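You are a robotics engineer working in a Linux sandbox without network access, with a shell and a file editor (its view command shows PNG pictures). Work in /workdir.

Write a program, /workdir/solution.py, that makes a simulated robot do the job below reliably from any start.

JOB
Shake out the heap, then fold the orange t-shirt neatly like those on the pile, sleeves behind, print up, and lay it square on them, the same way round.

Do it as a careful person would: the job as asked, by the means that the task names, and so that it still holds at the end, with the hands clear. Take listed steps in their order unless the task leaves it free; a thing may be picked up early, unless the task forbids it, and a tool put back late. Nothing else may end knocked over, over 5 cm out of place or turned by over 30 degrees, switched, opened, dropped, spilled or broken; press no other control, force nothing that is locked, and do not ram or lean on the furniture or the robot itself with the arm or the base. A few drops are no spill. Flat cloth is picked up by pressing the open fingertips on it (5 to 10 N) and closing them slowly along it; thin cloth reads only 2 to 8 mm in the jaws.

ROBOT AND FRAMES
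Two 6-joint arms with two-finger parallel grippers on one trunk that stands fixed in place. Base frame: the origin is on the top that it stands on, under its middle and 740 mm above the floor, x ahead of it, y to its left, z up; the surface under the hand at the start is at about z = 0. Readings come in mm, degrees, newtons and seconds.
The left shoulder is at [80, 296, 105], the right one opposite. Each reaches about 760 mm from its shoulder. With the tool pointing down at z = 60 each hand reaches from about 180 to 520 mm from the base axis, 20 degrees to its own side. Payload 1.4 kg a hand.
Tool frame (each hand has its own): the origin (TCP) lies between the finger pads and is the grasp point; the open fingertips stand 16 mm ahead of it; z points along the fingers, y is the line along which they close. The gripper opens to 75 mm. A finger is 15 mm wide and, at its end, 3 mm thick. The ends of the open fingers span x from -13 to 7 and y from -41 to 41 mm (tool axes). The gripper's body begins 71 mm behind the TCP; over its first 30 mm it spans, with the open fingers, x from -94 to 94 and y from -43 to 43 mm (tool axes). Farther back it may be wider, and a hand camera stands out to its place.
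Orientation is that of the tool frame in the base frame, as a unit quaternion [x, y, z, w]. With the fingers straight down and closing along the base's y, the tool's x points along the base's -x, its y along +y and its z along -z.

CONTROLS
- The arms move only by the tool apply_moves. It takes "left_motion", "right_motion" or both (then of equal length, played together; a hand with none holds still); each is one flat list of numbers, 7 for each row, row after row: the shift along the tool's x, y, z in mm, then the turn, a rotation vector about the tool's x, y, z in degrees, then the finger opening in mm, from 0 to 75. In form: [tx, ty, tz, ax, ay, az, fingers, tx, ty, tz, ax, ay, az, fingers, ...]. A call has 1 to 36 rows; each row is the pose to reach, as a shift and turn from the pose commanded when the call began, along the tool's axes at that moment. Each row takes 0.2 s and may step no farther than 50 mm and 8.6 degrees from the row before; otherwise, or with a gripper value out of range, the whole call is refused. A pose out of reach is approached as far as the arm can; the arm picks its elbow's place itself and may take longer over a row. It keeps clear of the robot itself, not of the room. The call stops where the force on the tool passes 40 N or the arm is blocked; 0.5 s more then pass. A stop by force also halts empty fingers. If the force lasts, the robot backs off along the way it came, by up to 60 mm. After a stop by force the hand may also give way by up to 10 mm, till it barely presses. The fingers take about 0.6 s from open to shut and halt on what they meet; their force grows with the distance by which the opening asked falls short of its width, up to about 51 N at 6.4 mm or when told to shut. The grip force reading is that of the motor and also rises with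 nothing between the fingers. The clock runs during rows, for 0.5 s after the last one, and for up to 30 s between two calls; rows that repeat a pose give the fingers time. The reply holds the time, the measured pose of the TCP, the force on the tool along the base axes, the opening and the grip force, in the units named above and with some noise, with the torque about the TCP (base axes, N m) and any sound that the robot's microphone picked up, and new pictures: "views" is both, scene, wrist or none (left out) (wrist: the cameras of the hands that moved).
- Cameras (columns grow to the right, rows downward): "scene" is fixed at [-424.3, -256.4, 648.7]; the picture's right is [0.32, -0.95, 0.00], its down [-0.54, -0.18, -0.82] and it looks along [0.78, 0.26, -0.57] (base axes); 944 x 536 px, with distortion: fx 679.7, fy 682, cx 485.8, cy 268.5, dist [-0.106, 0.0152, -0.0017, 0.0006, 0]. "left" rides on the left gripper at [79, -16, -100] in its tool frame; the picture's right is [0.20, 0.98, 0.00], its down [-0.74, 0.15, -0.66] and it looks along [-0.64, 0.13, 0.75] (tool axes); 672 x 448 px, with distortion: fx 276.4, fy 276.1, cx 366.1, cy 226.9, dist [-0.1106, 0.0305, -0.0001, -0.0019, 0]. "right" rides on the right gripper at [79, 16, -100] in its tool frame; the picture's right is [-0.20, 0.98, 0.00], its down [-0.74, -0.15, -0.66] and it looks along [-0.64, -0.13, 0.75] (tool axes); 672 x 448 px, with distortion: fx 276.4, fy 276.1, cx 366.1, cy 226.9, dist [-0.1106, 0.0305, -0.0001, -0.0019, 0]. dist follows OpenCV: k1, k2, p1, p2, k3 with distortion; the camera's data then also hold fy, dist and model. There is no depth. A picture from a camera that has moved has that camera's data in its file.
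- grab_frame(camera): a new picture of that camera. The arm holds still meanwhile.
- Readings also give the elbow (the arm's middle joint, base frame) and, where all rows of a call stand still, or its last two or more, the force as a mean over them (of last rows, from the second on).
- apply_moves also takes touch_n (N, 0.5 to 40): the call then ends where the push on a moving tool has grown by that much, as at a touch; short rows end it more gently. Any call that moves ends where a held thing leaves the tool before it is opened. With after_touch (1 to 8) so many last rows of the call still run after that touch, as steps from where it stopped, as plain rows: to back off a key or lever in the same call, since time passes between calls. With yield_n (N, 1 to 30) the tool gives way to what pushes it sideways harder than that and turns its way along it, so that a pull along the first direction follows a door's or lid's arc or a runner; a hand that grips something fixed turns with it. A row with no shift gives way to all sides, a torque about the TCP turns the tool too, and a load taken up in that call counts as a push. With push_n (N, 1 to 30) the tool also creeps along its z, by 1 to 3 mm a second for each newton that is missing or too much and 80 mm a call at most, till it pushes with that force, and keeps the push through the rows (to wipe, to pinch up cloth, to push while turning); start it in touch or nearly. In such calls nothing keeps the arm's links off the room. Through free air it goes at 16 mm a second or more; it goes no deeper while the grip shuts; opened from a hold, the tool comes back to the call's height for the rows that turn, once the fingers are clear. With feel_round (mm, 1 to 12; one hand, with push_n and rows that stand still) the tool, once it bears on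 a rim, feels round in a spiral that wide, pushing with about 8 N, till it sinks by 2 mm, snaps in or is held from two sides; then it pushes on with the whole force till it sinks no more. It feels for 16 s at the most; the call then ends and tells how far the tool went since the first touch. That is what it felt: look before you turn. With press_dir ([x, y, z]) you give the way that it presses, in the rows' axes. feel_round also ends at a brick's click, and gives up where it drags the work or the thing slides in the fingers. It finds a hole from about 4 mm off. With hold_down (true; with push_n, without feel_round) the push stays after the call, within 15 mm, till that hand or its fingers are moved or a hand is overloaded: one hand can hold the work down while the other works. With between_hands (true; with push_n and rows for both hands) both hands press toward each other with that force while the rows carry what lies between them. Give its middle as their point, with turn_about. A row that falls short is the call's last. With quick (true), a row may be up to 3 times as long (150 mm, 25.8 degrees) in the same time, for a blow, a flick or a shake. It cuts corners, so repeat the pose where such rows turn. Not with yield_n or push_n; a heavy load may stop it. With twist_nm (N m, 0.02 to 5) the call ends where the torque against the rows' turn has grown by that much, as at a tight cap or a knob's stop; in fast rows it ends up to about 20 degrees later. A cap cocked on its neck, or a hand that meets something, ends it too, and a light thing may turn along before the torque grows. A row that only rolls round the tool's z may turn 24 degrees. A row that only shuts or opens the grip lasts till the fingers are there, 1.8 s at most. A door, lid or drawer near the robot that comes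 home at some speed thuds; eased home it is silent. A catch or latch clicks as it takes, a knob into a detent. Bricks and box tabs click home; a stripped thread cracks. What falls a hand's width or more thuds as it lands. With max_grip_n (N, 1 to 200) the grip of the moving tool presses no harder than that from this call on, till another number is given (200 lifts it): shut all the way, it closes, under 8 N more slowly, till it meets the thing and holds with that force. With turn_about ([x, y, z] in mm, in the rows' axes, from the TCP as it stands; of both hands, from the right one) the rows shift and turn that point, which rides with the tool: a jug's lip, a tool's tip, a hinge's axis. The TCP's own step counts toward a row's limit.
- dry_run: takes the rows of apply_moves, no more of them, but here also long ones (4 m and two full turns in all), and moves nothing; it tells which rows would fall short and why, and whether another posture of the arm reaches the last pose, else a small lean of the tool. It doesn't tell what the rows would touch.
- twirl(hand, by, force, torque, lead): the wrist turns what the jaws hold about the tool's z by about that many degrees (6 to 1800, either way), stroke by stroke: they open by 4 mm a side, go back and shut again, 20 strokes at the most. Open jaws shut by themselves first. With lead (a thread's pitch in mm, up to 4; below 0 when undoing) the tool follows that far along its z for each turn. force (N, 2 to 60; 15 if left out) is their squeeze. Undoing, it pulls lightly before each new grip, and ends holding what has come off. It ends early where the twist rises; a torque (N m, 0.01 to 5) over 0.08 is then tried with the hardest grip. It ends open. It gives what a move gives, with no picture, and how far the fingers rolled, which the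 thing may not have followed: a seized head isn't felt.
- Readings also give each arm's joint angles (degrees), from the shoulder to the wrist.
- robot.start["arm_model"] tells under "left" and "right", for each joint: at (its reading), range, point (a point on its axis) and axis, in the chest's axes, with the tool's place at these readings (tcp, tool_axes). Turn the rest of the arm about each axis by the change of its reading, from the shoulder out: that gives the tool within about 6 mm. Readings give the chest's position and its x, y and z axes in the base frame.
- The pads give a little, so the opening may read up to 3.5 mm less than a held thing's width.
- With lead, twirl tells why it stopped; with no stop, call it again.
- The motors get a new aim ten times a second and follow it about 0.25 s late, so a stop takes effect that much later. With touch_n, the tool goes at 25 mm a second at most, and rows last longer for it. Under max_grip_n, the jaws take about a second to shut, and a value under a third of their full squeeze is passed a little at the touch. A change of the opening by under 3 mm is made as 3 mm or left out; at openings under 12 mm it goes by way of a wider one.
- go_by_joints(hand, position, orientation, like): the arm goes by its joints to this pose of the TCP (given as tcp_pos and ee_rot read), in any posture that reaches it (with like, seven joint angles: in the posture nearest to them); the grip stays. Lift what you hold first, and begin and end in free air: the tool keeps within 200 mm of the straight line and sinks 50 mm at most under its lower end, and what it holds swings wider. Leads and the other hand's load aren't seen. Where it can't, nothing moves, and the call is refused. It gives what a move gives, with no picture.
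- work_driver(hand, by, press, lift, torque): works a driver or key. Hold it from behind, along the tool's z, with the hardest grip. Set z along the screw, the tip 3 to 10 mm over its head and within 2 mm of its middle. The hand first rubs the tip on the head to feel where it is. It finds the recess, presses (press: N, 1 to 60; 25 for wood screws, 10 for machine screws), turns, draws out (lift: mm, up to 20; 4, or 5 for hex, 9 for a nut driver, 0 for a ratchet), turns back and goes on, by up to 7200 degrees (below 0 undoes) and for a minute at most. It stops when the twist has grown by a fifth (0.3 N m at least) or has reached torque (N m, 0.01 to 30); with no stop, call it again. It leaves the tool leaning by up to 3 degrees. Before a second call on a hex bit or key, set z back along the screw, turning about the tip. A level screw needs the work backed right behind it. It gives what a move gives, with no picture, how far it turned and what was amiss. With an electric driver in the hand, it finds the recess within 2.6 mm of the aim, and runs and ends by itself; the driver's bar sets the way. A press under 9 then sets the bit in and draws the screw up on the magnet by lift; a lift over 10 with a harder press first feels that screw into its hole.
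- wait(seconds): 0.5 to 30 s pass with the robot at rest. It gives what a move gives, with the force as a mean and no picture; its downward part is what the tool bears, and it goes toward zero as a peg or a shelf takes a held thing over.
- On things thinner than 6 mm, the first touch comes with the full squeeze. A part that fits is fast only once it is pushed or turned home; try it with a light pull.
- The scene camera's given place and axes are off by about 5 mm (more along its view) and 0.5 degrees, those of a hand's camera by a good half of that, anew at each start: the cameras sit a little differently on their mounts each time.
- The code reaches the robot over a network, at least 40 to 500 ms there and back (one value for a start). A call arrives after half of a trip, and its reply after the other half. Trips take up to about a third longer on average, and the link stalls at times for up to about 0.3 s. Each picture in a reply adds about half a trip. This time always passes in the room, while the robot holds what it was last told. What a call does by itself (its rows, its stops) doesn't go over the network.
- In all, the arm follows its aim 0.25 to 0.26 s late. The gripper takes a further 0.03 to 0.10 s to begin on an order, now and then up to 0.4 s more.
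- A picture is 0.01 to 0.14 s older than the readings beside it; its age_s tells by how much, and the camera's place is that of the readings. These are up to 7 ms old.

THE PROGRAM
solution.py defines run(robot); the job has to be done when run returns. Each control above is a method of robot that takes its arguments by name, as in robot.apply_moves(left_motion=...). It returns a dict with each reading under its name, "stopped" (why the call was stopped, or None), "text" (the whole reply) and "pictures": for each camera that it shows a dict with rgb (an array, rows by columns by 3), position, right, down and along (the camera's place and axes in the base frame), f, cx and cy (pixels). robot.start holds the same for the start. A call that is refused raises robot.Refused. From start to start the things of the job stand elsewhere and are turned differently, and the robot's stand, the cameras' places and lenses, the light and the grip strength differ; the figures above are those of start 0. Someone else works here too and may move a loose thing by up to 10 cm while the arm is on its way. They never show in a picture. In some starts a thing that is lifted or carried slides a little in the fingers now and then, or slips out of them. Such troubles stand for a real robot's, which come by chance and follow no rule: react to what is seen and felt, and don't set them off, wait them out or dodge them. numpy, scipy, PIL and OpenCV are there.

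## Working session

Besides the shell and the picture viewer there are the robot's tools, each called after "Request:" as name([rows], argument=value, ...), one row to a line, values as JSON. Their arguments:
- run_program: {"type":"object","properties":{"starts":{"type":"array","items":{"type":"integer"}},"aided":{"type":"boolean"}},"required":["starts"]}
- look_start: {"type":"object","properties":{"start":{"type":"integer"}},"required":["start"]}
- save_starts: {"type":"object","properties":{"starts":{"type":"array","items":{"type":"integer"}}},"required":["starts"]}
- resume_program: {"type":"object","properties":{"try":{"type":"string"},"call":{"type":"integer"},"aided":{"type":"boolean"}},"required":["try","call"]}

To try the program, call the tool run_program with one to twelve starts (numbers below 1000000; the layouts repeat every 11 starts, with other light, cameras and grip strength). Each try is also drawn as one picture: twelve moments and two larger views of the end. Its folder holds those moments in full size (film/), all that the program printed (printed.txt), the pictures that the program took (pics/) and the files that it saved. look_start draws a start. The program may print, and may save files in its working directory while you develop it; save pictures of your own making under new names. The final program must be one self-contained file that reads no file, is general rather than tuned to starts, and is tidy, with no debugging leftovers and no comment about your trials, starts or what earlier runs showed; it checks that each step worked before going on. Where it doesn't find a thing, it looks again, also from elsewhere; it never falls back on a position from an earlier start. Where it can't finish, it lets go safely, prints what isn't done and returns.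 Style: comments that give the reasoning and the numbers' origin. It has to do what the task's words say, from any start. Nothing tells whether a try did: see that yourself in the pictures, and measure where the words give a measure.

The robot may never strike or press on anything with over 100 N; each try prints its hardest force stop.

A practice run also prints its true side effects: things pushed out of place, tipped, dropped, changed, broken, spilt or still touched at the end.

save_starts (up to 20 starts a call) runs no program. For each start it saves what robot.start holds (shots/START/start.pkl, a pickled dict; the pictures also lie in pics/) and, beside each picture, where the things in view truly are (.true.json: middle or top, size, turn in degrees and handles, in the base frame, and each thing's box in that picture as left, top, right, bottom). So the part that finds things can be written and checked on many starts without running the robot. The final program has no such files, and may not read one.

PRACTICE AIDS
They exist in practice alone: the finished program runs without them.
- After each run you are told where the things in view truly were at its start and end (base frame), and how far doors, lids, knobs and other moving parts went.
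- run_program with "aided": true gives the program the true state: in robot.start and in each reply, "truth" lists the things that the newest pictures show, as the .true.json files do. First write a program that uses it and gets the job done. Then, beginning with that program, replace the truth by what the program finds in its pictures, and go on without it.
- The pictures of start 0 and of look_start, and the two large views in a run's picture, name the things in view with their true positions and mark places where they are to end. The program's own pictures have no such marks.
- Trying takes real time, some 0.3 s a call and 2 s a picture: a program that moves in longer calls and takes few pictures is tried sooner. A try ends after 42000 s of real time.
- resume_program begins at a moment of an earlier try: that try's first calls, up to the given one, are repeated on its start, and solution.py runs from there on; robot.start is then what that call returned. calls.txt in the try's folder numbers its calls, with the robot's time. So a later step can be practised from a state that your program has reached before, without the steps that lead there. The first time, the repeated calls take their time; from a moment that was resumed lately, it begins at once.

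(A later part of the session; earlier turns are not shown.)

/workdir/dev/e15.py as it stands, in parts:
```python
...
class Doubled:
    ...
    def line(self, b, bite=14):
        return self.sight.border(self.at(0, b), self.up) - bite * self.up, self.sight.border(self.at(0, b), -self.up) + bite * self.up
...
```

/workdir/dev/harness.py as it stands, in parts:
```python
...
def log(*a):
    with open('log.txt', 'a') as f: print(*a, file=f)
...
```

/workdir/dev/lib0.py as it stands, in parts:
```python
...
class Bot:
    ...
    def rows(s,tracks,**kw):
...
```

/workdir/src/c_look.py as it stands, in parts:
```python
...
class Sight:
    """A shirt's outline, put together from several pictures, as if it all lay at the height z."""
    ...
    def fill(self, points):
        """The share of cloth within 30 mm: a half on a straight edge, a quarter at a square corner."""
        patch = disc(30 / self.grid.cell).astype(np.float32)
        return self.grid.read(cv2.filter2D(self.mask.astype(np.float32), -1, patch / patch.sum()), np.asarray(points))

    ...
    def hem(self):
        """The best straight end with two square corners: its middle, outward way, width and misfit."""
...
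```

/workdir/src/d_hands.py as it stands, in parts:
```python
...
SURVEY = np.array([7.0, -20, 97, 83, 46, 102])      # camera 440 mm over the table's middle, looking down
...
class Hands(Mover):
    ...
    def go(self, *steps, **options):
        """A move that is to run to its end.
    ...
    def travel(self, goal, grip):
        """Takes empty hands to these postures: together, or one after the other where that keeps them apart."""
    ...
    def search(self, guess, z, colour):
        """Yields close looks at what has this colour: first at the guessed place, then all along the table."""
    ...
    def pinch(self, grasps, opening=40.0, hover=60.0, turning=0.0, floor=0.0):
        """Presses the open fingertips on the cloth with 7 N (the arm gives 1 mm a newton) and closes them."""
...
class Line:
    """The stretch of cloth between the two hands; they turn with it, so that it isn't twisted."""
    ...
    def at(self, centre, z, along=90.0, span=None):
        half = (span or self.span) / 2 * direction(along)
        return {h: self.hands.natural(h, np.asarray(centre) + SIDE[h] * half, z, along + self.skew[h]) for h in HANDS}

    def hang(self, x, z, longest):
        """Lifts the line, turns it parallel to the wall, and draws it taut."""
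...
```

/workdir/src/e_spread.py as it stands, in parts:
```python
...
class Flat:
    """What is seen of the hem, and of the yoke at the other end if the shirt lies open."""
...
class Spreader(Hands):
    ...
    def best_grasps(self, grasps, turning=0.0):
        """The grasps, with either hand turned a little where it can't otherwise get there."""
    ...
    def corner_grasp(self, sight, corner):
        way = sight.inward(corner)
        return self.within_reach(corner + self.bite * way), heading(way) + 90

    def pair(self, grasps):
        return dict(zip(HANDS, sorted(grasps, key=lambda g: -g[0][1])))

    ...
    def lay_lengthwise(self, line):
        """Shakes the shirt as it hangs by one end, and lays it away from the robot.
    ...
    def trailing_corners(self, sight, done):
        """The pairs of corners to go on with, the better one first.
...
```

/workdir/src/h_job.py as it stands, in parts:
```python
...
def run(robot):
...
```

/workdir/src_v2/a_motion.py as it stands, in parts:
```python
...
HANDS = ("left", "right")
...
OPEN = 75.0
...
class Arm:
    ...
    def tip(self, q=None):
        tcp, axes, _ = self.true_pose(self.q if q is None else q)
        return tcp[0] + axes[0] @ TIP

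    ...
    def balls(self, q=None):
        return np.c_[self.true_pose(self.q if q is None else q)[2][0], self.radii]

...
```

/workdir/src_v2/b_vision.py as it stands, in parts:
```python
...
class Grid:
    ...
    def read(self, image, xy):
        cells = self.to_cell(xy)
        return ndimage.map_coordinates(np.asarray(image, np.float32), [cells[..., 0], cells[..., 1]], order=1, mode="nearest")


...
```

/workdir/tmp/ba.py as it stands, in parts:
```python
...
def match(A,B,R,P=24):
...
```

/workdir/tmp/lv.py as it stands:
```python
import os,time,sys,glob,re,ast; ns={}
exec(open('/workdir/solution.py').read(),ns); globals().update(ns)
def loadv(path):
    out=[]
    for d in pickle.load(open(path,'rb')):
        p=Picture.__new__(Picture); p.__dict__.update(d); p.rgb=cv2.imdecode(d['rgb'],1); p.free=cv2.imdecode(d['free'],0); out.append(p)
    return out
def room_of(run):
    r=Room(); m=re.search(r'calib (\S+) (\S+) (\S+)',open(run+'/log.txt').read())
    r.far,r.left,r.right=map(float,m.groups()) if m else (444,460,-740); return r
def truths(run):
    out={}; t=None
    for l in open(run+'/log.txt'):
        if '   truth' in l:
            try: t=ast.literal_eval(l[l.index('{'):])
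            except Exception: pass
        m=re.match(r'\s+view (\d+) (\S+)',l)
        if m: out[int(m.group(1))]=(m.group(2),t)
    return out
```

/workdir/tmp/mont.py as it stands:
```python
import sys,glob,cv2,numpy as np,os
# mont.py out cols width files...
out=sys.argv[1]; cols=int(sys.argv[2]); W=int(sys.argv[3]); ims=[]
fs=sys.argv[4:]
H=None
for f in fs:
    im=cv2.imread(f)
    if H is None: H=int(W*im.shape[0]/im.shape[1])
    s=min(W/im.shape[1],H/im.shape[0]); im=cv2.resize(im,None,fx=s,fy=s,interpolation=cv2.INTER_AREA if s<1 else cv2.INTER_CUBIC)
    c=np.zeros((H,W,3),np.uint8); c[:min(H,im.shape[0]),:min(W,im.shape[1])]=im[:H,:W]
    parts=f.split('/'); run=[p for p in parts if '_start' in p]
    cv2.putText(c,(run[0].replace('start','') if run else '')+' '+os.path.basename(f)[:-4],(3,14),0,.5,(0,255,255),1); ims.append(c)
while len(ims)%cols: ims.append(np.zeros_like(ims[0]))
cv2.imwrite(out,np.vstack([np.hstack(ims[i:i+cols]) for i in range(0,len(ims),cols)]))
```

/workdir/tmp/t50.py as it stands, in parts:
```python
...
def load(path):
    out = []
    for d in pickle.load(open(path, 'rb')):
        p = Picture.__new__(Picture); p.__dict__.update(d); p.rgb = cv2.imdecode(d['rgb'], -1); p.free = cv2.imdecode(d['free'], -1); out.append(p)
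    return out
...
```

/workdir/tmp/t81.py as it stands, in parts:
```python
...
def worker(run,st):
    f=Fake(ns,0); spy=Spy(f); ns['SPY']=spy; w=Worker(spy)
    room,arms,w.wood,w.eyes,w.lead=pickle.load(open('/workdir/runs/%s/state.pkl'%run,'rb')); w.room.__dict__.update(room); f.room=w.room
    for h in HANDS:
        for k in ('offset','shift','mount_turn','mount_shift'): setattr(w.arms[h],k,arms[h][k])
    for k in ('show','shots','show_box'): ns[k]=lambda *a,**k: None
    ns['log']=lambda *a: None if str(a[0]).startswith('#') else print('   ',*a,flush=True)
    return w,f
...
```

```bash
cd /workdir/tmp; cat > t83.py <<'E'
from t81 import *
w,f=worker('035_start67',67)
orig=w.play
def play(rows,options):
    q={h:w.arms[h].q for h in HANDS}; r=w.arms['left'].radii
    for k,row in enumerate(rows):
        q={**q,**{h:row[h][0] for h in row}}
        if V: print(k,*[w.arms[h].tip(q[h]).round() for h in HANDS],q['left'].round(),q['right'].round(), w.arms['right'].balls(q['right'])[[3,4,8,9],:3].round().tolist())
    return orig(rows,options)
w.play=play
V=0; w.travel(dict.fromkeys(HANDS,SURVEY),OPEN)
s=Sight(loadv('/workdir/runs/035_start67/v11.pkl'),w.room)
pairs=w.trailing_corners(s,['trail','trail','spread'])
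grasps = min((w.best_grasps(w.pair([w.corner_grasp(s, c) for c in corners])) for corners in pairs), key=lambda f: max(f[0], 300))[1]
print(grasps); w.pinch(grasps,opening=38); line=Line(w); print(line.skew); line.hang(290,370,225); line.span=221; w.go(line.at((280,0),400)); V=1; w.lay_lengthwise(line)
E
python3 t83.py | cut -c1-230 | head -60
```

```text
  crowd left row 0 of 14 8 idx 9 [299. 236. 109.]
  crowd right row 0 of 14 12 idx 9 [ 299. -237.  113.]
  crowd right row 1 of 14 8 idx 9 [ 297. -230.  118.]
      notch 14 gap 229 [31.7 29.8]
{'left': (array([277.4, -46.4]), 257.61592193428714), 'right': (array([ 160.1, -205.5]), 201.14102032387174)}
    level {'left': np.float64(-3.932454812190155), 'right': np.float64(-3.672312511455539)}
{'left': -79.95660735438759, 'right': 69.85983412859915}
0 [280. 111. 300.] [ 280. -110.  300.] [ 27. -29.  99.  57.  77.  43.] [  24.  -23.   96.   72.   51. -116.] [[-29.0, -340.0, 348.0], [-55.0, -351.0, 395.0], [169.0, -255.0, 478.0], [258.0, -217.0, 459.0]]
1 [280. 111. 400.] [ 280. -110.  400.] [ 28. -13.  61.  79.  78.  43.] [  30.  -14.   65.   86.   62. -116.] [[8.0, -329.0, 361.0], [-30.0, -351.0, 394.0], [140.0, -254.0, 562.0], [225.0, -206.0, 558.0]]
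2 [280. 111. 400.] [ 280. -110.  400.] [ 28. -13.  61.  79.  78.  43.] [  30.  -14.   65.   86.   62. -116.] [[8.0, -329.0, 361.0], [-30.0, -351.0, 394.0], [140.0, -254.0, 562.0], [226.0, -206.0, 558.0]]
3 [280. 111. 400.] [ 280. -110.  400.] [ 28. -13.  61.  79.  78.  43.] [  30.  -14.   65.   86.   62. -116.] [[8.0, -329.0, 361.0], [-30.0, -351.0, 394.0], [140.0, -254.0, 562.0], [225.0, -206.0, 558.0]]
0 [271. 110. 398.] [ 271. -110.  398.] [ 28. -14.  62.  80.  77.  44.] [  28.  -15.   67.   86.   58. -113.] [[3.0, -331.0, 360.0], [-36.0, -351.0, 393.0], [138.0, -259.0, 560.0], [225.0, -213.0, 555.0]]
1 [262. 110. 396.] [ 263. -110.  396.] [ 28. -15.  63.  80.  77.  45.] [  27.  -16.   68.   86.   54. -109.] [[-2.0, -332.0, 358.0], [-41.0, -351.0, 392.0], [136.0, -263.0, 558.0], [224.0, -219.0, 552.0]]
2 [254. 110. 394.] [ 254. -110.  394.] [ 29. -17.  65.  80.  76.  46.] [  26.  -17.   70.   86.   50. -106.] [[-7.0, -333.0, 357.0], [-46.0, -351.0, 391.0], [134.0, -266.0, 555.0], [223.0, -224.0, 549.0]]
3 [245. 110. 392.] [ 245. -110.  392.] [ 29. -18.  66.  81.  75.  46.] [  25.  -18.   71.   86.   47. -102.] [[-11.0, -333.0, 355.0], [-50.0, -351.0, 390.0], [132.0, -269.0, 553.0], [221.0, -229.0, 546.0]]
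4 [236. 110. 390.] [ 237. -110.  390.] [ 29. -19.  67.  81.  75.  47.] [ 24. -19.  72.  86.  44. -98.] [[-16.0, -334.0, 354.0], [-55.0, -351.0, 388.0], [129.0, -272.0, 551.0], [219.0, -233.0, 543.0]]
5 [227. 110. 388.] [ 228. -110.  388.] [ 30. -20.  68.  82.  74.  48.] [ 23. -20.  74.  86.  42. -94.] [[-20.0, -335.0, 352.0], [-59.0, -351.0, 387.0], [127.0, -274.0, 548.0], [218.0, -237.0, 540.0]]
6 [219. 110. 386.] [ 219. -110.  386.] [ 31. -21.  69.  82.  74.  49.] [ 22. -21.  75.  86.  39. -90.] [[-24.0, -335.0, 351.0], [-64.0, -351.0, 386.0], [125.0, -276.0, 545.0], [216.0, -240.0, 537.0]]
7 [210. 110. 384.] [ 211. -110.  385.] [ 31. -23.  70.  83.  73.  50.] [ 21. -22.  76.  86.  37. -86.] [[-29.0, -336.0, 349.0], [-68.0, -351.0, 384.0], [123.0, -278.0, 542.0], [214.0, -243.0, 533.0]]
8 [201. 110. 382.] [ 202. -110.  383.] [ 32. -24.  71.  83.  73.  51.] [ 20. -23.  78.  86.  34. -82.] [[-33.0, -336.0, 347.0], [-72.0, -350.0, 383.0], [121.0, -280.0, 539.0], [213.0, -247.0, 528.0]]
9 [192. 110. 381.] [ 193. -110.  381.] [ 33. -25.  72.  84.  73.  52.] [ 19. -25.  80.  86.  30. -79.] [[-38.0, -336.0, 345.0], [-77.0, -349.0, 382.0], [120.0, -283.0, 534.0], [213.0, -252.0, 522.0]]
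10 [183. 110. 379.] [ 185. -110.  379.] [ 34. -26.  73.  84.  72.  53.] [ 17. -26.  82.  86.  27. -76.] [[-43.0, -335.0, 343.0], [-82.0, -347.0, 380.0], [120.0, -285.0, 529.0], [213.0, -256.0, 515.0]]
11 [175. 110. 377.] [ 176. -110.  377.] [ 35. -27.  74.  84.  72.  55.] [ 16. -27.  84.  86.  24. -72.] [[-48.0, -334.0, 341.0], [-87.0, -345.0, 379.0], [119.0, -287.0, 523.0], [213.0, -260.0, 508.0]]
12 [166. 110. 375.] [ 167. -110.  375.] [ 37. -28.  75.  85.  73.  56.] [ 15. -28.  87.  86.  20. -69.] [[-54.0, -333.0, 338.0], [-91.0, -343.0, 377.0], [119.0, -289.0, 517.0], [212.0, -264.0, 499.0]]
13 [157. 110. 373.] [ 158. -110.  373.] [ 39. -29.  76.  85.  73.  58.] [ 14. -29.  89.  86.  17. -66.] [[-59.0, -332.0, 336.0], [-96.0, -341.0, 375.0], [119.0, -290.0, 510.0], [212.0, -268.0, 490.0]]
14 [148. 110. 371.] [ 150. -110.  371.] [ 40. -30.  77.  85.  73.  60.] [ 12. -30.  92.  86.  14. -64.] [[-64.0, -331.0, 333.0], [-100.0, -339.0, 373.0], [118.0, -292.0, 502.0], [212.0, -272.0, 480.0]]
15 [140. 110. 369.] [ 141. -110.  369.] [ 42. -31.  78.  86.  74.  62.] [ 11. -32.  95.  86.  10. -61.] [[-69.0, -330.0, 330.0], [-104.0, -336.0, 372.0], [119.0, -293.0, 493.0], [212.0, -275.0, 468.0]]
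16 [131. 110. 367.] [ 132. -110.  367.] [ 45. -32.  78.  86.  75.  64.] [ 10. -33.  99.  86.   6. -59.] [[-75.0, -328.0, 327.0], [-108.0, -334.0, 370.0], [120.0, -294.0, 483.0], [213.0, -278.0, 454.0]]
17 [122. 110. 365.] [ 124. -110.  365.] [ 48. -33.  79.  86.  76.  66.] [ 10. -34. 101.  86.   4. -56.] [[-79.0, -329.0, 324.0], [-111.0, -335.0, 368.0], [119.0, -294.0, 476.0], [211.0, -278.0, 445.0]]
18 [122. 110. 365.] [ 124. -110.  365.] [ 48. -33.  79.  86.  77.  67.] [ 10. -33. 101.  86.   4. -52.] [[-76.0, -328.0, 326.0], [-109.0, -334.0, 370.0], [123.0, -294.0, 476.0], [215.0, -278.0, 444.0]]
19 [122. 110. 365.] [ 124. -110.  365.] [ 48. -33.  79.  86.  77.  67.] [ 10. -34. 101.  86.   4. -56.] [[-79.0, -329.0, 324.0], [-111.0, -335.0, 368.0], [119.0, -294.0, 476.0], [211.0, -278.0, 445.0]]
20 [128. 110. 359.] [ 130. -110.  359.] [ 47. -33.  80.  86.  77.  65.] [ 10. -34. 102.  86.   4. -60.] [[-78.0, -328.0, 324.0], [-110.0, -333.0, 369.0], [124.0, -294.0, 471.0], [215.0, -279.0, 438.0]]
21 [134. 110. 353.] [ 136. -110.  353.] [ 46. -32.  81.  86.  76.  63.] [ 10. -34. 103.  86.   5. -67.] [[-79.0, -328.0, 323.0], [-111.0, -333.0, 369.0], [125.0, -294.0, 468.0], [215.0, -280.0, 433.0]]
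22 [140. 110. 347.] [ 141. -110.  347.] [ 44. -31.  81.  86.  76.  61.] [ 10. -34. 104.  86.   6. -72.] [[-79.0, -328.0, 324.0], [-110.0, -333.0, 369.0], [126.0, -294.0, 466.0], [216.0, -279.0, 431.0]]
23 [146. 110. 341.] [ 147. -110.  341.] [ 43. -30.  82.  86.  76.  60.] [ 10. -34. 104.  86.   8. -77.] [[-79.0, -329.0, 324.0], [-109.0, -334.0, 370.0], [128.0, -293.0, 464.0], [218.0, -278.0, 428.0]]
24 [152. 110. 335.] [ 153. -110.  335.] [ 42. -30.  82.  86.  76.  58.] [ 10. -34. 105.  86.   9. -83.] [[-78.0, -329.0, 324.0], [-107.0, -335.0, 370.0], [130.0, -292.0, 462.0], [219.0, -276.0, 425.0]]
25 [158. 110. 329.] [ 159. -110.  329.] [ 41. -29.  83.  86.  76.  57.] [ 11. -34. 105.  86.  11. -88.] [[-77.0, -330.0, 325.0], [-106.0, -336.0, 371.0], [132.0, -291.0, 461.0], [221.0, -275.0, 422.0]]
26 [164. 110. 323.] [ 165. -110.  323.] [ 40. -28.  83.  86.  76.  55.] [ 11. -33. 105.  86.  13. -94.] [[-75.0, -331.0, 326.0], [-104.0, -337.0, 372.0], [135.0, -290.0, 459.0], [223.0, -272.0, 420.0]]
27 [170. 110. 317.] [ 171. -110.  317.] [ 39. -26.  83.  86.  76.  54.] [  12.  -33.  106.   86.   15. -100.] [[-74.0, -332.0, 327.0], [-102.0, -338.0, 374.0], [137.0, -288.0, 458.0], [225.0, -270.0, 417.0]]
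28 [176. 110. 311.] [ 177. -110.  311.] [ 38. -25.  84.  86.  76.  53.] [  13.  -32.  106.   86.   18. -105.] [[-71.0, -334.0, 328.0], [-99.0, -340.0, 375.0], [140.0, -286.0, 457.0], [227.0, -267.0, 416.0]]
29 [182. 111. 305.] [ 183. -110.  305.] [ 38. -24.  84.  86.  76.  52.] [  14.  -32.  105.   86.   21. -111.] [[-68.0, -336.0, 330.0], [-95.0, -343.0, 377.0], [143.0, -283.0, 458.0], [229.0, -262.0, 416.0]]
30 [194. 111. 293.] [ 195. -110.  293.] [ 36. -23.  86.  85.  77.  50.] [  16.  -29.  103.   86.   27. -110.] [[-56.0, -337.0, 337.0], [-82.0, -344.0, 384.0], [155.0, -276.0, 460.0], [240.0, -251.0, 418.0]]
31 [206. 111. 281.] [ 207. -110.  280.] [ 35. -21.  87.  83.  78.  49.] [  19.  -26.  102.   85.   32. -109.] [[-43.0, -337.0, 343.0], [-68.0, -345.0, 391.0], [168.0, -267.0, 462.0], [251.0, -239.0, 419.0]]
32 [219. 111. 268.] [ 219. -110.  268.] [ 35. -19.  88.  82.  79.  48.] [  21.  -23.  100.   85.   38. -109.] [[-30.0, -336.0, 348.0], [-54.0, -345.0, 397.0], [180.0, -257.0, 463.0], [262.0, -226.0, 418.0]]
33 [231. 111. 256.] [ 231. -110.  256.] [ 34. -18.  90.  80.  80.  47.] [  23.  -20.   98.   84.   43. -108.] [[-17.0, -335.0, 353.0], [-39.0, -344.0, 403.0], [192.0, -246.0, 463.0], [271.0, -212.0, 417.0]]
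34 [243. 111. 244.] [ 244. -110.  244.] [ 33. -15.  90.  79.  81.  46.] [  26.  -17.   97.   84.   49. -107.] [[-5.0, -332.0, 358.0], [-25.0, -341.0, 408.0], [203.0, -233.0, 462.0], [281.0, -196.0, 414.0]]
35 [255. 111. 232.] [ 256. -110.  232.] [ 33. -13.  91.  78.  82.  45.] [  28.  -14.   95.   83.   55. -107.] [[8.0, -328.0, 361.0], [-11.0, -338.0, 412.0], [214.0, -220.0, 459.0], [289.0, -180.0, 410.0]]
0 [268. 111. 219.] [ 268. -110.  219.] [ 32. -11.  91.  77.  83.  44.] [  30.  -11.   94.   83.   60. -106.] [[20.0, -323.0, 364.0], [3.0, -333.0, 416.0], [224.0, -206.0, 455.0], [297.0, -164.0, 404.0]]
1 [280. 111. 207.] [ 280. -110.  207.] [32. -8. 91. 75. 84. 43.] [  32.   -8.   93.   82.   65. -106.] [[31.0, -317.0, 366.0], [16.0, -326.0, 418.0], [234.0, -191.0, 449.0], [304.0, -147.0, 397.0]]
2 [292. 111. 195.] [ 292. -110.  195.] [31. -5. 91. 74. 86. 43.] [  34.   -6.   93.   81.   71. -106.] [[42.0, -310.0, 368.0], [29.0, -319.0, 421.0], [242.0, -176.0, 442.0], [311.0, -130.0, 388.0]]
3 [304. 111. 183.] [ 304. -110.  183.] [31. -2. 91. 73. 87. 42.] [  36.   -3.   92.   80.   76. -105.] [[53.0, -303.0, 369.0], [41.0, -311.0, 422.0], [250.0, -160.0, 433.0], [316.0, -113.0, 377.0]]
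4 [317. 111. 170.] [ 317. -110.  170.] [30.  1. 90. 73. 88. 41.] [  38.   -0.   92.   78.   82. -105.] [[62.0, -296.0, 369.0], [53.0, -303.0, 423.0], [257.0, -145.0, 422.0], [321.0, -96.0, 365.0]]
5 [329. 111. 158.] [ 329. -110.  158.] [30.  5. 89. 72. 89. 40.] [  40.    2.   93.   76.   87. -105.] [[71.0, -288.0, 369.0], [64.0, -293.0, 423.0], [263.0, -130.0, 409.0], [325.0, -80.0, 351.0]]
6 [341. 111. 146.] [ 341. -111.  146.] [30.  8. 87. 71. 90. 40.] [  41.    5.   93.   74.   92. -105.] [[79.0, -280.0, 368.0], [75.0, -284.0, 423.0], [269.0, -116.0, 395.0], [328.0, -65.0, 335.0]]
7 [325. 111. 130.] [ 325. -111.  130.] [30.  9. 90. 72. 90. 41.] [  43.    4.   97.   74.   92. -105.] [[77.0, -280.0, 369.0], [75.0, -282.0, 424.0], [262.0, -110.0, 382.0], [318.0, -60.0, 318.0]]
8 [309. 111. 114.] [ 309. -111.  114.] [31.  9. 93. 72. 89. 42.] [  45.    4.  100.   73.   92. -105.] [[75.0, -280.0, 369.0], [75.0, -280.0, 424.0], [256.0, -104.0, 368.0], [307.0, -54.0, 301.0]]
9 [293. 110.  98.] [ 293. -110.   98.] [33. 10. 96. 72. 88. 43.] [  47.    4.  103.   73.   92. -105.] [[74.0, -279.0, 369.0], [77.0, -277.0, 424.0], [248.0, -97.0, 353.0], [296.0, -48.0, 283.0]]
10 [312. 111.  80.] [ 312. -111.   80.] [ 32.   9. 101.  64.  90.  41.] [  46.    8.  104.   69.   95. -104.] [[87.0, -267.0, 367.0], [92.0, -261.0, 421.0], [261.0, -87.0, 333.0], [308.0, -38.0, 262.0]]
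11 [330. 111.  63.] [ 330. -111.   63.] [ 32.   9. 105.  55.  92.  39.] [  46.   12.  104.   65.   99. -102.] [[100.0, -253.0, 364.0], [108.0, -245.0, 417.0], [273.0, -77.0, 312.0], [321.0, -29.0, 241.0]]
12 [349. 111.  45.] [ 349. -111.   45.] [ 31.   9. 109.  47.  94.  37.] [  45.   17.  103.   62.  103. -101.] [[115.0, -240.0, 358.0], [125.0, -229.0, 411.0], [286.0, -67.0, 290.0], [333.0, -20.0, 218.0]]
```

```bash
cd /workdir/tmp; cat > t84.py <<'E'
from lv import *
ns['log']=lambda *a: None
from multiprocessing import Pool
def one(run):
    room=room_of(run); T=truths(run); rows=[]; txt=open(run+'/log.txt').read()
    for v in sorted(T):
        tag,t=T[v]
        if not re.match('take|spread|hem|side',tag) or t is None or 'own_corners' not in t: continue
        try: s=Sight(loadv('%s/v%02d.pkl'%(run,v)),room); fl=Flat(s)
        except Exception as e: continue
        seg=re.split(r'\n  view %d '%v,txt)[1].split('\n  view ')[0]
        m=re.search(r'\nspan (\S+)',seg); span=float(m.group(1)) if m else 0
        ap=re.findall(r'apply (\d+) rows',seg)
        rows.append(dict(run=run[14:],v=v,tag=tag,span=span,missed='MISSED' in seg,area=s.area,open=fl.open,up=fl.face_up,hm=fl.hem_misfit,hem=s.hem(),t=t,outline=s.outline,fill=s.fill(s.outline),seg=seg))
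    return rows
if __name__=='__main__':
    runs=sorted(glob.glob('/workdir/runs/029_*')+glob.glob('/workdir/runs/031_*')+glob.glob('/workdir/runs/035_*'))
    with Pool(2) as p: R=p.map(one,runs)
    pickle.dump(R,open('rows.pkl','wb')); print(sum(map(len,R)))
E
time python3 t84.py
```

```text
461
real	1m55.402s
user	2m51.574s
sys	0m27.175s
```

```bash
cd /workdir/tmp; cat > t85.py <<'E'
import pickle,numpy as np
R=pickle.load(open('rows.pkl','rb'))
out=[]
for rows in R:
    for i,r in enumerate(rows[:-1]):
        if r['tag']!='hem' or r['missed'] or r['hem'][0] is None: continue
        hem,down,width,mis=r['hem']; c=np.array(r['t']['own_corners'])[:,:2]; l=np.array([-down[1],down[0]])
        ends=[hem+l*width/2,hem-l*width/2]; d=min(max(np.linalg.norm(ends[0]-c[a]),np.linalg.norm(ends[1]-c[1-a])) for a in (0,1))
        n=rows[i+1]
        out.append((rows[i-1]['tag'][:6] if i else '', rows[i-1]['span'] if i else 0, r['run'],r['v'],np.degrees(np.arctan2(down[1],down[0])),width,mis,r['area']/1000,d,r['span'],n['open'],n['area']/1000))
for o in sorted(out,key=lambda o:(o[0],abs(o[4])>60,o[6])): print('%-7s(%3.0f) %-12s v%-2d down %4.0f w %3.0f mis %.1f area %3.0f true %3.0f span %3.0f -> %s %3.0f'%o)
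E
python3 t85.py
```

```text
hem    (262) 035_start61  v6  down    2 w 282 mis 2.4 area  80 true  10 span 246 -> True  80
hem    (242) 035_start70  v15 down    2 w 273 mis 3.3 area  67 true 102 span 223 -> False  63
hem    (243) 031_start35  v10 down    2 w 277 mis 3.3 area  84 true  22 span 238 -> True  81
hem    (270) 031_start41  v8  down    0 w 294 mis 3.7 area  87 true  19 span 266 -> True  84
hem    (228) 035_start67  v18 down   -4 w 262 mis 3.8 area  59 true  52 span 209 -> False  58
hem    (242) 031_start34  v12 down    0 w 290 mis 3.9 area  78 true  36 span 253 -> False  75
hem    (252) 031_start43  v9  down    4 w 279 mis 4.0 area  75 true  43 span 257 -> True  78
hem    (275) 031_start44  v15 down -160 w 280 mis 1.7 area  79 true   6 span 261 -> True  77
hem    (  0) 035_start70  v14 down   78 w 247 mis 2.2 area  81 true  66 span 242 -> False  67
hem    (275) 031_start35  v6  down -150 w 285 mis 2.6 area  87 true  17 span 254 -> False  78
hem    (210) 035_start63  v8  down  150 w 261 mis 2.9 area  69 true  48 span 268 -> False  73
hem    (269) 035_start65  v9  down   94 w 193 mis 3.1 area  54 true 242 span 230 -> False  72
hem    (279) 029_start30  v9  down -120 w 236 mis 3.8 area  55 true 375 span 270 -> False  55
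hem    (264) 029_start29  v7  down   72 w 231 mis 3.9 area  82 true 274 span 278 -> False  79
spread (430) 035_start61  v5  down   -4 w 284 mis 1.8 area  77 true  15 span 262 -> False  80
spread (331) 035_start60  v6  down  -12 w 281 mis 1.9 area  74 true  21 span 246 -> True  81
spread (409) 029_start4   v12 down   -6 w 285 mis 2.0 area  67 true   9 span 266 -> True  92
spread (428) 029_start31  v5  down   -4 w 276 mis 2.0 area  69 true  14 span 246 -> True  90
spread (433) 031_start39  v5  down   -4 w 280 mis 2.1 area  68 true  22 span 242 -> True  84
spread (433) 035_start70  v6  down    4 w 284 mis 2.1 area  68 true   7 span 250 -> True  91
spread (423) 029_start24  v7  down    6 w 275 mis 2.2 area  66 true  27 span 247 -> True  90
spread (405) 031_start37  v6  down   14 w 275 mis 2.3 area  66 true  14 span 261 -> True  89
spread (433) 029_start32  v8  down    0 w 279 mis 2.4 area  71 true  11 span 263 -> True  95
spread (321) 029_start4   v6  down    2 w 282 mis 2.4 area  72 true   5 span 264 -> True  87
spread (393) 031_start44  v7  down   -2 w 278 mis 2.4 area  69 true  11 span 264 -> True  90
spread (378) 029_start23  v10 down   -2 w 278 mis 2.4 area  76 true   9 span 256 -> True  86
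spread (428) 029_start27  v11 down    4 w 275 mis 2.5 area  54 true  32 span 264 -> True  87
spread (433) 031_start39  v13 down   -8 w 286 mis 2.5 area  71 true  15 span 253 -> True  89
spread (431) 029_start27  v5  down   -6 w 289 mis 2.6 area  77 true  23 span 268 -> True  92
spread (436) 031_start41  v7  down   -8 w 286 mis 2.6 area  65 true  32 span 270 -> False  87
spread (378) 029_start26  v5  down    4 w 286 mis 2.6 area  67 true  15 span 265 -> True  91
spread (380) 035_start63  v11 down   -2 w 276 mis 2.7 area  77 true  25 span 266 -> True  82
spread (329) 035_start65  v16 down   10 w 265 mis 2.7 area  58 true  14 span 248 -> True  85
spread (432) 035_start64  v5  down   -6 w 285 mis 2.7 area  69 true  25 span 256 -> True  86
spread (423) 031_start40  v5  down    2 w 286 mis 2.9 area  57 true  14 span 266 -> True  90
spread (426) 035_start69  v22 down    2 w 265 mis 3.0 area  51 true  20 span 242 -> True  91
spread (255) 035_start67  v15 down   -4 w 254 mis 3.2 area  59 true  35 span 214 -> False  69
spread (435) 029_start29  v6  down   16 w 273 mis 3.3 area  62 true  32 span 264 -> True  82
spread (433) 029_start22  v6  down  -10 w 271 mis 3.5 area  66 true  18 span 263 -> True  89
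spread (382) 035_start66  v6  down  -10 w 279 mis 3.6 area  64 true  27 span 266 -> True  88
spread (405) 031_start37  v16 down    6 w 279 mis 3.7 area  55 true  34 span 251 -> True  80
spread (387) 031_start35  v9  down    2 w 278 mis 3.7 area  68 true  24 span 243 -> False  84
spread (384) 035_start71  v6  down  -18 w 286 mis 3.7 area  53 true  47 span 268 -> True  83
spread (372) 031_start34  v11 down    0 w 270 mis 4.4 area  76 true  60 span 242 -> False  78
spread (357) 031_start43  v8  down   -4 w 267 mis 5.0 area  74 true  61 span 252 -> False  75
spread (432) 031_start35  v5  down    2 w 292 mis 5.1 area  50 true 188 span 275 -> False  87
spread (410) 031_start42  v13 down    8 w 293 mis 6.0 area  53 true 202 span 274 -> True  79
spread (432) 029_start26  v17 down   -4 w 280 mis 6.0 area  53 true 194 span 277 -> False  82
spread (376) 031_start40  v16 down  -40 w 176 mis 6.9 area  40 true  83 span 281 -> False  68
spread (304) 035_start65  v11 down   94 w 190 mis 2.4 area  75 true  54 span 144 -> False  66
spread (375) 035_start69  v9  down   68 w 241 mis 2.7 area  76 true 413 span 271 -> True  77
spread (243) 035_start67  v20 down   90 w 248 mis 2.9 area  63 true 247 span 272 -> False  64
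spread (366) 031_start44  v14 down   74 w 225 mis 3.1 area  78 true  21 span 275 -> False  79
spread (324) 029_start25  v8  down   94 w 241 mis 3.2 area  77 true  48 span 236 -> True  73
spread (220) 035_start65  v8  down -178 w 285 mis 3.3 area  72 true  67 span 269 -> False  54
spread (232) 035_start70  v17 down  176 w 283 mis 3.6 area  55 true  94 span 269 -> False  67
spread (233) 035_start67  v17 down  178 w 264 mis 3.9 area  64 true  50 span 228 -> False  59
spread (193) 035_start63  v7  down -176 w 235 mis 4.3 area  67 true 267 span 210 -> False  69
spread (181) 035_start70  v21 down  180 w 234 mis 4.4 area  53 true 264 span 185 -> False  59
spread (243) 035_start69  v7  down  -88 w 268 mis 4.4 area  61 true 266 span 276 -> True  80
spread (387) 029_start30  v8  down -140 w 185 mis 5.8 area  37 true 297 span 279 -> False  55
spread (427) 029_start24  v5  down  160 w 291 mis 6.3 area  45 true 254 span 272 -> False  47
spread (336) 031_start43  v5  down  156 w 275 mis 7.1 area  36 true 214 span 279 -> False  34
spread (423) 029_start28  v5  down -164 w 279 mis 7.3 area  45 true 120 span 277 -> False  51
spread (369) 029_start30  v5  down  150 w 233 mis 7.9 area  37 true 176 span 285 -> False  39
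```

```bash
cd /workdir/tmp; cat > t86.py <<'E'
import pickle,numpy as np,re
R=pickle.load(open('rows.pkl','rb'))
def label(p,t):
    c=np.array(t['own_corners']+[t['neck']])[:,:2]; d=np.linalg.norm(c-p,axis=1); d[4]-=30
    return ['h','H','s','S','n'][d.argmin()] if d.min()<45 else '-'
for rows in R:
    s=''
    for i,r in enumerate(rows):
        m=re.search(r'(#[^\n]*)\nlevel',r['seg']); P=[np.array([float(x) for x in k.split()])[:2] for k in re.findall(r'\| [lr] \[([^\]]*)\]',m.group(1))] if m else []
        r['lab']=''.join(label(p,r['t']) for p in P); r['P']=P
        if r['missed']: continue
        s+=' | OPEN'*r['open']+' %d%s:%s'%(r['v'],r['tag'][:2] if r['tag'][:2]!='si' else r['tag'][4:],r['lab'])+('%.0f'%r['span'] if r['span'] else '')
    if rows: print(rows[0]['run'][:3]+'_'+rows[0]['run'][9:],s)
pickle.dump(R,open('rows.pkl','wb'))
E
python3 t86.py
```

```text
029_22  2ta:n 3ta:h 4sp:hn383 5sp:Ss433 6he:hH263 | OPEN 7128:h-306 | OPEN 891:H-323 | OPEN 10ta:H 11ta:n 12sp:Hn384 13he:hS280
029_23  2ta:s 7ta:H 8sp:-H416 9sp:-s378 10he:hH256 | OPEN 12128:-H331 13sp:-H326 | OPEN 14sp:Sh288 | OPEN 1591:Sh352
029_24  2ta:s 3ta:S 4sp:Ss427 5he:-H272 6sp:-s423 7he:hH247 | OPEN 8128:h-286 | OPEN 991:H-314 11ta:n
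029_25  2ta:n 3sp:hn391 4sp:Hn393 5sp:hn408 6sp:Hn404 7sp:Hs324 8he:hH236 10ta:h 11ta:s 12sp:hs398 13he:Ss281
029_26  2ta:n 3ta:S 4sp:sS378 5he:Hh265 | OPEN 693:--330 15ta:h 16sp:hs432 17he:Sn277 1893:-s344
029_27  2ta:n 3ta:S 4sp:sS431 5he:Hh268 | OPEN 690:--324 8ta:H 9sp:-S413 10sp:sS428 11he:Hh264 | OPEN 1290:--329
029_28  2ta:n 3ta:S 4sp:Ss423 5he:-H277 6sp:nH405 7sp:-s325 8sp:-H427 9ta:H 10sp:-H427 11sp:Ss326 12sp:SH434
029_29  2ta:n 3ta:S 4sp:SH355 5sp:Ss435 6he:hH264 | OPEN 7he:-h278 8sp:Sh287 9sp:sH303 | OPEN 10128: | OPEN 11128: | OPEN 12128: | OPEN 13128: | OPEN 14128: | OPEN 15128: | OPEN 16128: | OPEN 17128: | OPEN 18128: | OPEN 19128: | OPEN 20128: | OPEN 21128: | OPEN 22128: | OPEN 23128: | OPEN 24128: | OPEN 25128: | OPEN 26128: | OPEN 27128: | OPEN 28128: | OPEN 29128: | OPEN 30128: | OPEN 31128: | OPEN 32128: | OPEN 33128: | OPEN 34128: | OPEN 35128: | OPEN 36128: | OPEN 37128: | OPEN 38128: | OPEN 39128: | OPEN 40128: | OPEN 41128: | OPEN 42128: | OPEN 43128: | OPEN 44128: | OPEN 45128: | OPEN 46128: | OPEN 47128: | OPEN 48128: | OPEN 49128: | OPEN 50128: | OPEN 51128: | OPEN 52128: | OPEN 53128: | OPEN 54128:
029_30  2ta:n 3sp:Hn398 4sp:-S369 5he:Hn285 6sp:-n286 7sp:hn387 8he:Hn279 9he:Sn270 10sp:Sn267 | OPEN 11128:h-341
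029_31  2ta:n 3sp:hn431 4sp:Ss428 5he:hH246 | OPEN 6128:h-342 | OPEN 791:H-342 16ta:h 17sp:hs393 18sp:Hs322
029_32  2ta:S 3ta:n 4sp:-S399 5sp:sn176 6sp:HS432 7sp:sS433 8he:Hh263 | OPEN 992:--327 17ta:h 18sp:hn399
029_4  2ta:n 3ta:h 4sp:-h431 5sp:nS321 6he:Hh264 | OPEN 796:--322 | OPEN 9ta:h 10sp:hs437 11sp:Ss409 12he:hH266
031_33  2ta:n 3ta:h 4ta:n 5sp:hn352 6ta:h 7ta:n 8sp:hn338 9sp:Hn429 10sp:hn320 11sp:Hn296 12ta:-
031_34  2ta:n 7ta:H 8ta:- 9sp:-h372 10sp:-S372 11he:Hh242 12he:Hh253 13sp:-h361 15sp:-S385
031_35  2ta:n 3ta:h 4sp:sh432 5he:nS275 6he:Hh254 7sp:Hh259 8sp:sS387 9he:Hh243 10he:Hh238 | OPEN 1197:--302 | OPEN 13ta:H 14ta:- 15sp:HS426 16sp:sS377
031_36  2ta:n 3sp:Hn385 4sp:hn385 5sp:Hn389 6sp:Hs313 7sp:Hn427 8ta:H 9sp:Hn404 10sp:hn343 11sp:Hn386 12sp:hn360 13sp:Sn286 14ta:-
031_37  2ta:n 3ta:h 4sp:sh403 5sp:sS405 6he:Hh261 | OPEN 795:--327 13ta:- 14ta:s 15sp:Ss405 16he:hH251 | OPEN 17128:h-282 | OPEN 18sp:h-315
031_38  2ta:s 3ta:- 4sp:Ss391 5ta:S 6ta:s 7sp: 8ta:s 9sp:Ss410 10ta:S 11sp:Ss429 12sp:hs267 13sp:Ss403 14sp:Sh314 | OPEN 1595:H-337
031_39  2ta:n 3sp:hs430 4sp:Ss433 5he:hH242 | OPEN 7128:hS279 | OPEN 896:--333 | OPEN 10ta:h 11sp:hs434 12sp:Ss433 13he:hH253 | OPEN 14128:h-288 | OPEN 15sp:h-324 16sp:Hs307 | OPEN 1796:Hs351
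031_40  2ta:n 3ta:- 4sp:Ss423 5he:hH266 | OPEN 6128:h-306 | OPEN 795:--343 13ta:- 14ta:h 15sp:nh376 16he:sH281 17sp:sH304 18sp:nh426
031_41  2ta:n 3ta:h 4ta:s 5sp:hs435 6sp:Ss436 7he:hH270 8he:hH266 | OPEN 9128:hS319 | OPEN 1097:H-316 16ta:S 17sp:SH433 18sp:ns171
031_42  2ta:n 3sp:hn427 4sp:hn429 7sp:Hn306 8sp:hn394 9sp:Sn291 10ta:S 11ta:H 12sp:SH410 13he:ns274 | OPEN 1495:--307
031_43  2ta:n 3sp:Hn366 4sp:HS336 5he:Hn279 6sp:hn384 7sp:Sn357 8he:hH252 9he:hH257 | OPEN 10128:h-285 | OPEN 11sp:h-327 | OPEN 12ta:h 13sp:h-424 14sp:Ss316
031_44  2ta:n 3ta:- 4ta:s 5sp:hs428 6sp:Ss393 7he:hH264 | OPEN 8128:hS307 | OPEN 995:H-319 | OPEN 11ta:h 12sp:hn426 13sp:Hn366 14he:nS275 15he:Hh261 | OPEN 1695:H-350
035_60  2ta:n 3ta:h 4sp:-h410 5sp:-S331 6he:Hh246 | OPEN 796:H-311
035_61  2ta:n 3sp:hs432 4sp:Ss430 5he:hH262 6he:hH246 | OPEN 7128:h-282 | OPEN 896:H-309 14ta:- 15ta:- 16sp:n-316 17sp:nh346 18ta:h 19sp:-h388 21sp:Sh220
035_62  2ta:n 3ta:S 4sp:Ss402 5ta:S 6ta:s 7sp:Ss431 8sp:hs289 9sp:hS292 10sp:--211 | OPEN 11128:-n230 12sp:-s220 13sp:-s225 14sp:-s224 | OPEN 15ta:H 16ta:n
035_63  2ta:n 3sp:-n407 4sp:sn126 5sp:-s371 6sp:Sn193 7he:Sn210 8he:hH268 9sp:hH236 10sp:-s380 11he:hH266 | OPEN 12128:h-317 | OPEN 1395:-s348 23ta:- 24ta:s
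035_64  2ta:n 3sp:hn426 4sp:Ss432 5he:hH256 | OPEN 6128:h-320 | OPEN 795:--347
035_65  2ta:n 3ta:h 4sp:hn395 5sp:hH229 6sp:hH229 7sp:hH220 8he:hH269 9he:hS230 10sp:hS304 | OPEN 11he:Hh144 12ta:h 13ta:- 14sp:sh427 15sp:nS329 16he:Hh248 | OPEN 1796:--322 | OPEN 19128:hS323
035_66  2ta:n 3ta:h 4ta:s 5sp:Ss382 6he:hH266 | OPEN 7128:h-297 | OPEN 896:H-346
035_67  2ta:s 7ta:h 8ta:- 9ta:h 10sp:nh423 11sp:Hh221 12ta:n 13sp:nh409 14sp:Hh255 15he:Hh214 16sp:Hh233 17he:Hh228 18he:Hh209 19sp:Hh243 20he:-s272 21sp:Hs239
035_68  2ta:s 3ta:S 4sp:Ss431 | OPEN 5128:h-318 | OPEN 695:--341
035_69  2ta:n 3sp:hn377 4ta:h 5sp:hn427 6sp:hH243 7he:-H276 | OPEN 8sp:nH375 9he:nS271 | OPEN 10128:hS259 | OPEN 1196:H-325 19ta:- 20ta:S 21sp:-S426 22he:Hh242 | OPEN 2396:--336 36ta:n
035_70  2ta:s 3ta:S 4sp:SH432 5sp:Ss433 6he:hH250 | OPEN 9128:h-314 | OPEN 1096:H-345 | OPEN 12128:h-327 14he:hH242 15he:--223 16sp:h-232 17he:--269 18sp:--252 19sp:--240 20sp:Ss181 21he:Sn185 22he:h-213
035_71  2ta:n 3sp:sh428 4sp:sH267 5sp:s-384 6he:Hh268 | OPEN 796:H-320
```

```bash
cd /workdir/runs; for s in 60 64 66 68 71; do echo == $s; grep "truth" 035_start$s/log.txt | tail -1; done; for s in 61 63 69; do echo == $s; grep -B1 "^packet" 035_start$s/log.txt | grep truth | cut -c1-300; done; cat ../shots/0/pics/*right*.true.json | head -60; ls 035_start60/pics | tail -5
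```

```text
== 60
#210   truth {'top_z': 82.0, 'own_corners': [[293.0, -421.0, 54.0], [273.0, -530.0, 50.0], [249.0, -454.0, 55.0], [177.0, -450.0, 53.0]], 'lies_open': 0.27, 'neck': [302.0, -455.0, 48.0]}
== 64
#213   truth {'top_z': 76.0, 'own_corners': [[303.0, -411.0, 46.0], [276.0, -487.0, 47.0], [255.0, -406.0, 65.0], [183.0, -444.0, 48.0]], 'lies_open': 0.25, 'neck': [307.0, -443.0, 42.0]}
== 66
#201   truth {'top_z': 79.0, 'own_corners': [[243.0, -505.0, 52.0], [199.0, -572.0, 46.0], [208.0, -467.0, 59.0], [175.0, -482.0, 57.0]], 'lies_open': 0.29, 'neck': [263.0, -530.0, 42.0]}
== 68
#202   truth {'top_z': 77.0, 'own_corners': [[190.0, -470.0, 50.0], [189.0, -511.0, 47.0], [144.0, -454.0, 59.0], [122.0, -499.0, 46.0]], 'lies_open': 0.27, 'neck': [220.0, -464.0, 42.0]}
== 71
#256   truth {'top_z': 79.0, 'own_corners': [[265.0, -396.0, 54.0], [278.0, -518.0, 54.0], [244.0, -423.0, 64.0], [212.0, -490.0, 52.0]], 'lies_open': 0.28, 'neck': [310.0, -438.0, 42.0]}
== 61
#136   truth {'top_z': 58.0, 'own_corners': [[275.0, 219.0, 2.0], [313.0, 210.0, 14.0], [260.0, 185.0, 28.0], [278.0, 109.0, 5.0]], 'lies_open': 0.24, 'neck': [328.0, 219.0, 32.0]}
== 63
#206   truth {'top_z': 45.0, 'own_corners': [[291.0, 248.0, 15.0], [353.0, 196.0, 5.0], [269.0, 211.0, 22.0], [292.0, 151.0, 8.0]], 'lies_open': 0.27, 'neck': [333.0, 253.0, 14.0]}
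#217   truth {'top_z': 39.0, 'own_corners': [[270.0, 187.0, 12.0], [287.0, 106.0, 5.0], [226.0, 171.0, 24.0], [208.0, 112.0, 7.0]], 'lies_open': 0.27, 'neck': [301.0, 163.0, 7.0]}
== 69
#189   truth {'top_z': 69.0, 'own_corners': [[252.0, 227.0, 9.0], [373.0, 168.0, 8.0], [309.0, 141.0, 22.0], [286.0, 96.0, 5.0]], 'lies_open': 0.27, 'neck': [336.0, 201.0, 31.0]}
#278   truth {'top_z': 60.0, 'own_corners': [[301.0, 228.0, 11.0], [363.0, 179.0, 5.0], [253.0, 168.0, 16.0], [278.0, 114.0, 9.0]], 'lies_open': 0.25, 'neck': [310.0, 193.0, 24.0]}
#289   truth {'top_z': 43.0, 'own_corners': [[276.0, 179.0, 11.0], [297.0, 101.0, 5.0], [195.0, 153.0, 16.0], [189.0, 101.0, 7.0]], 'lies_open': 0.26, 'neck': [261.0, 146.0, 29.0]}
#344   truth {'top_z': 43.0, 'own_corners': [[276.0, 179.0, 11.0], [297.0, 101.0, 5.0], [195.0, 153.0, 16.0], [189.0, 101.0, 7.0]], 'lies_open': 0.26, 'neck': [261.0, 146.0, 29.0]}
{"time_s": 0.0, "things": [{"name": "small orange t-shirt", "centre": [188.0, -86.0, 22.0], "corners": [[133.0, 11.0, 36.0], [89.0, -73.0, 2.0], [211.0, -202.0, 6.0], [287.0, -25.0, 21.0]], "top_z": 56.0, "own_corners": [[276.0, -80.0, 2.0], [216.0, -10.0, 10.0], [134.0, 6.0, 15.0], [207.0, -190.0, 1.0]], "lies_open": 0.23, "neck": [96.0, -26.0, 7.0], "box": [406, -26, 744, 69]}, {"name": "folded blue t-shirt", "centre": [179.0, -508.0, 30.0], "size": [180.0, 199.0, 20.0], "yaw": -112.0, "tilt": 0, "foot_top_z": [20.0, 41.0], "box": [-19, -29, 120, 188]}, {"name": "folded grey t-shirt", "centre": [178.0, -517.0, 10.0], "size": [180.0, 199.0, 20.0], "yaw": -115.0, "tilt": 0, "foot_top_z": [-2.0, 22.0], "box": [-4, -26, 131, 183]}]}240_right.png
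244_right.json
244_right.png
247_right.json
247_right.png
```

```bash
cd /workdir/runs; for s in 60 64 71 68; do ls 035_start$s/pics/*.png | tail -2; done > /tmp/l.txt; cat /tmp/l.txt; python3 ../tmp/mont.py /workdir/tmp/m1.jpg 3 640 $(cat /tmp/l.txt) $(ls 035_start60/pics/*right.png | sed -n 6p); for s in 60 64 66 68 71; do echo; grep -h "" 035_start$s/pics/$(ls 035_start$s/pics | grep true | tail -1) 2>/dev/null | cut -c1-400; done
```

```text
035_start60/pics/244_right.png
035_start60/pics/247_right.png
035_start64/pics/247_right.png
035_start64/pics/250_right.png
035_start71/pics/292_right.png
035_start71/pics/296_right.png
035_start68/pics/234_right.png
035_start68/pics/237_right.png
```

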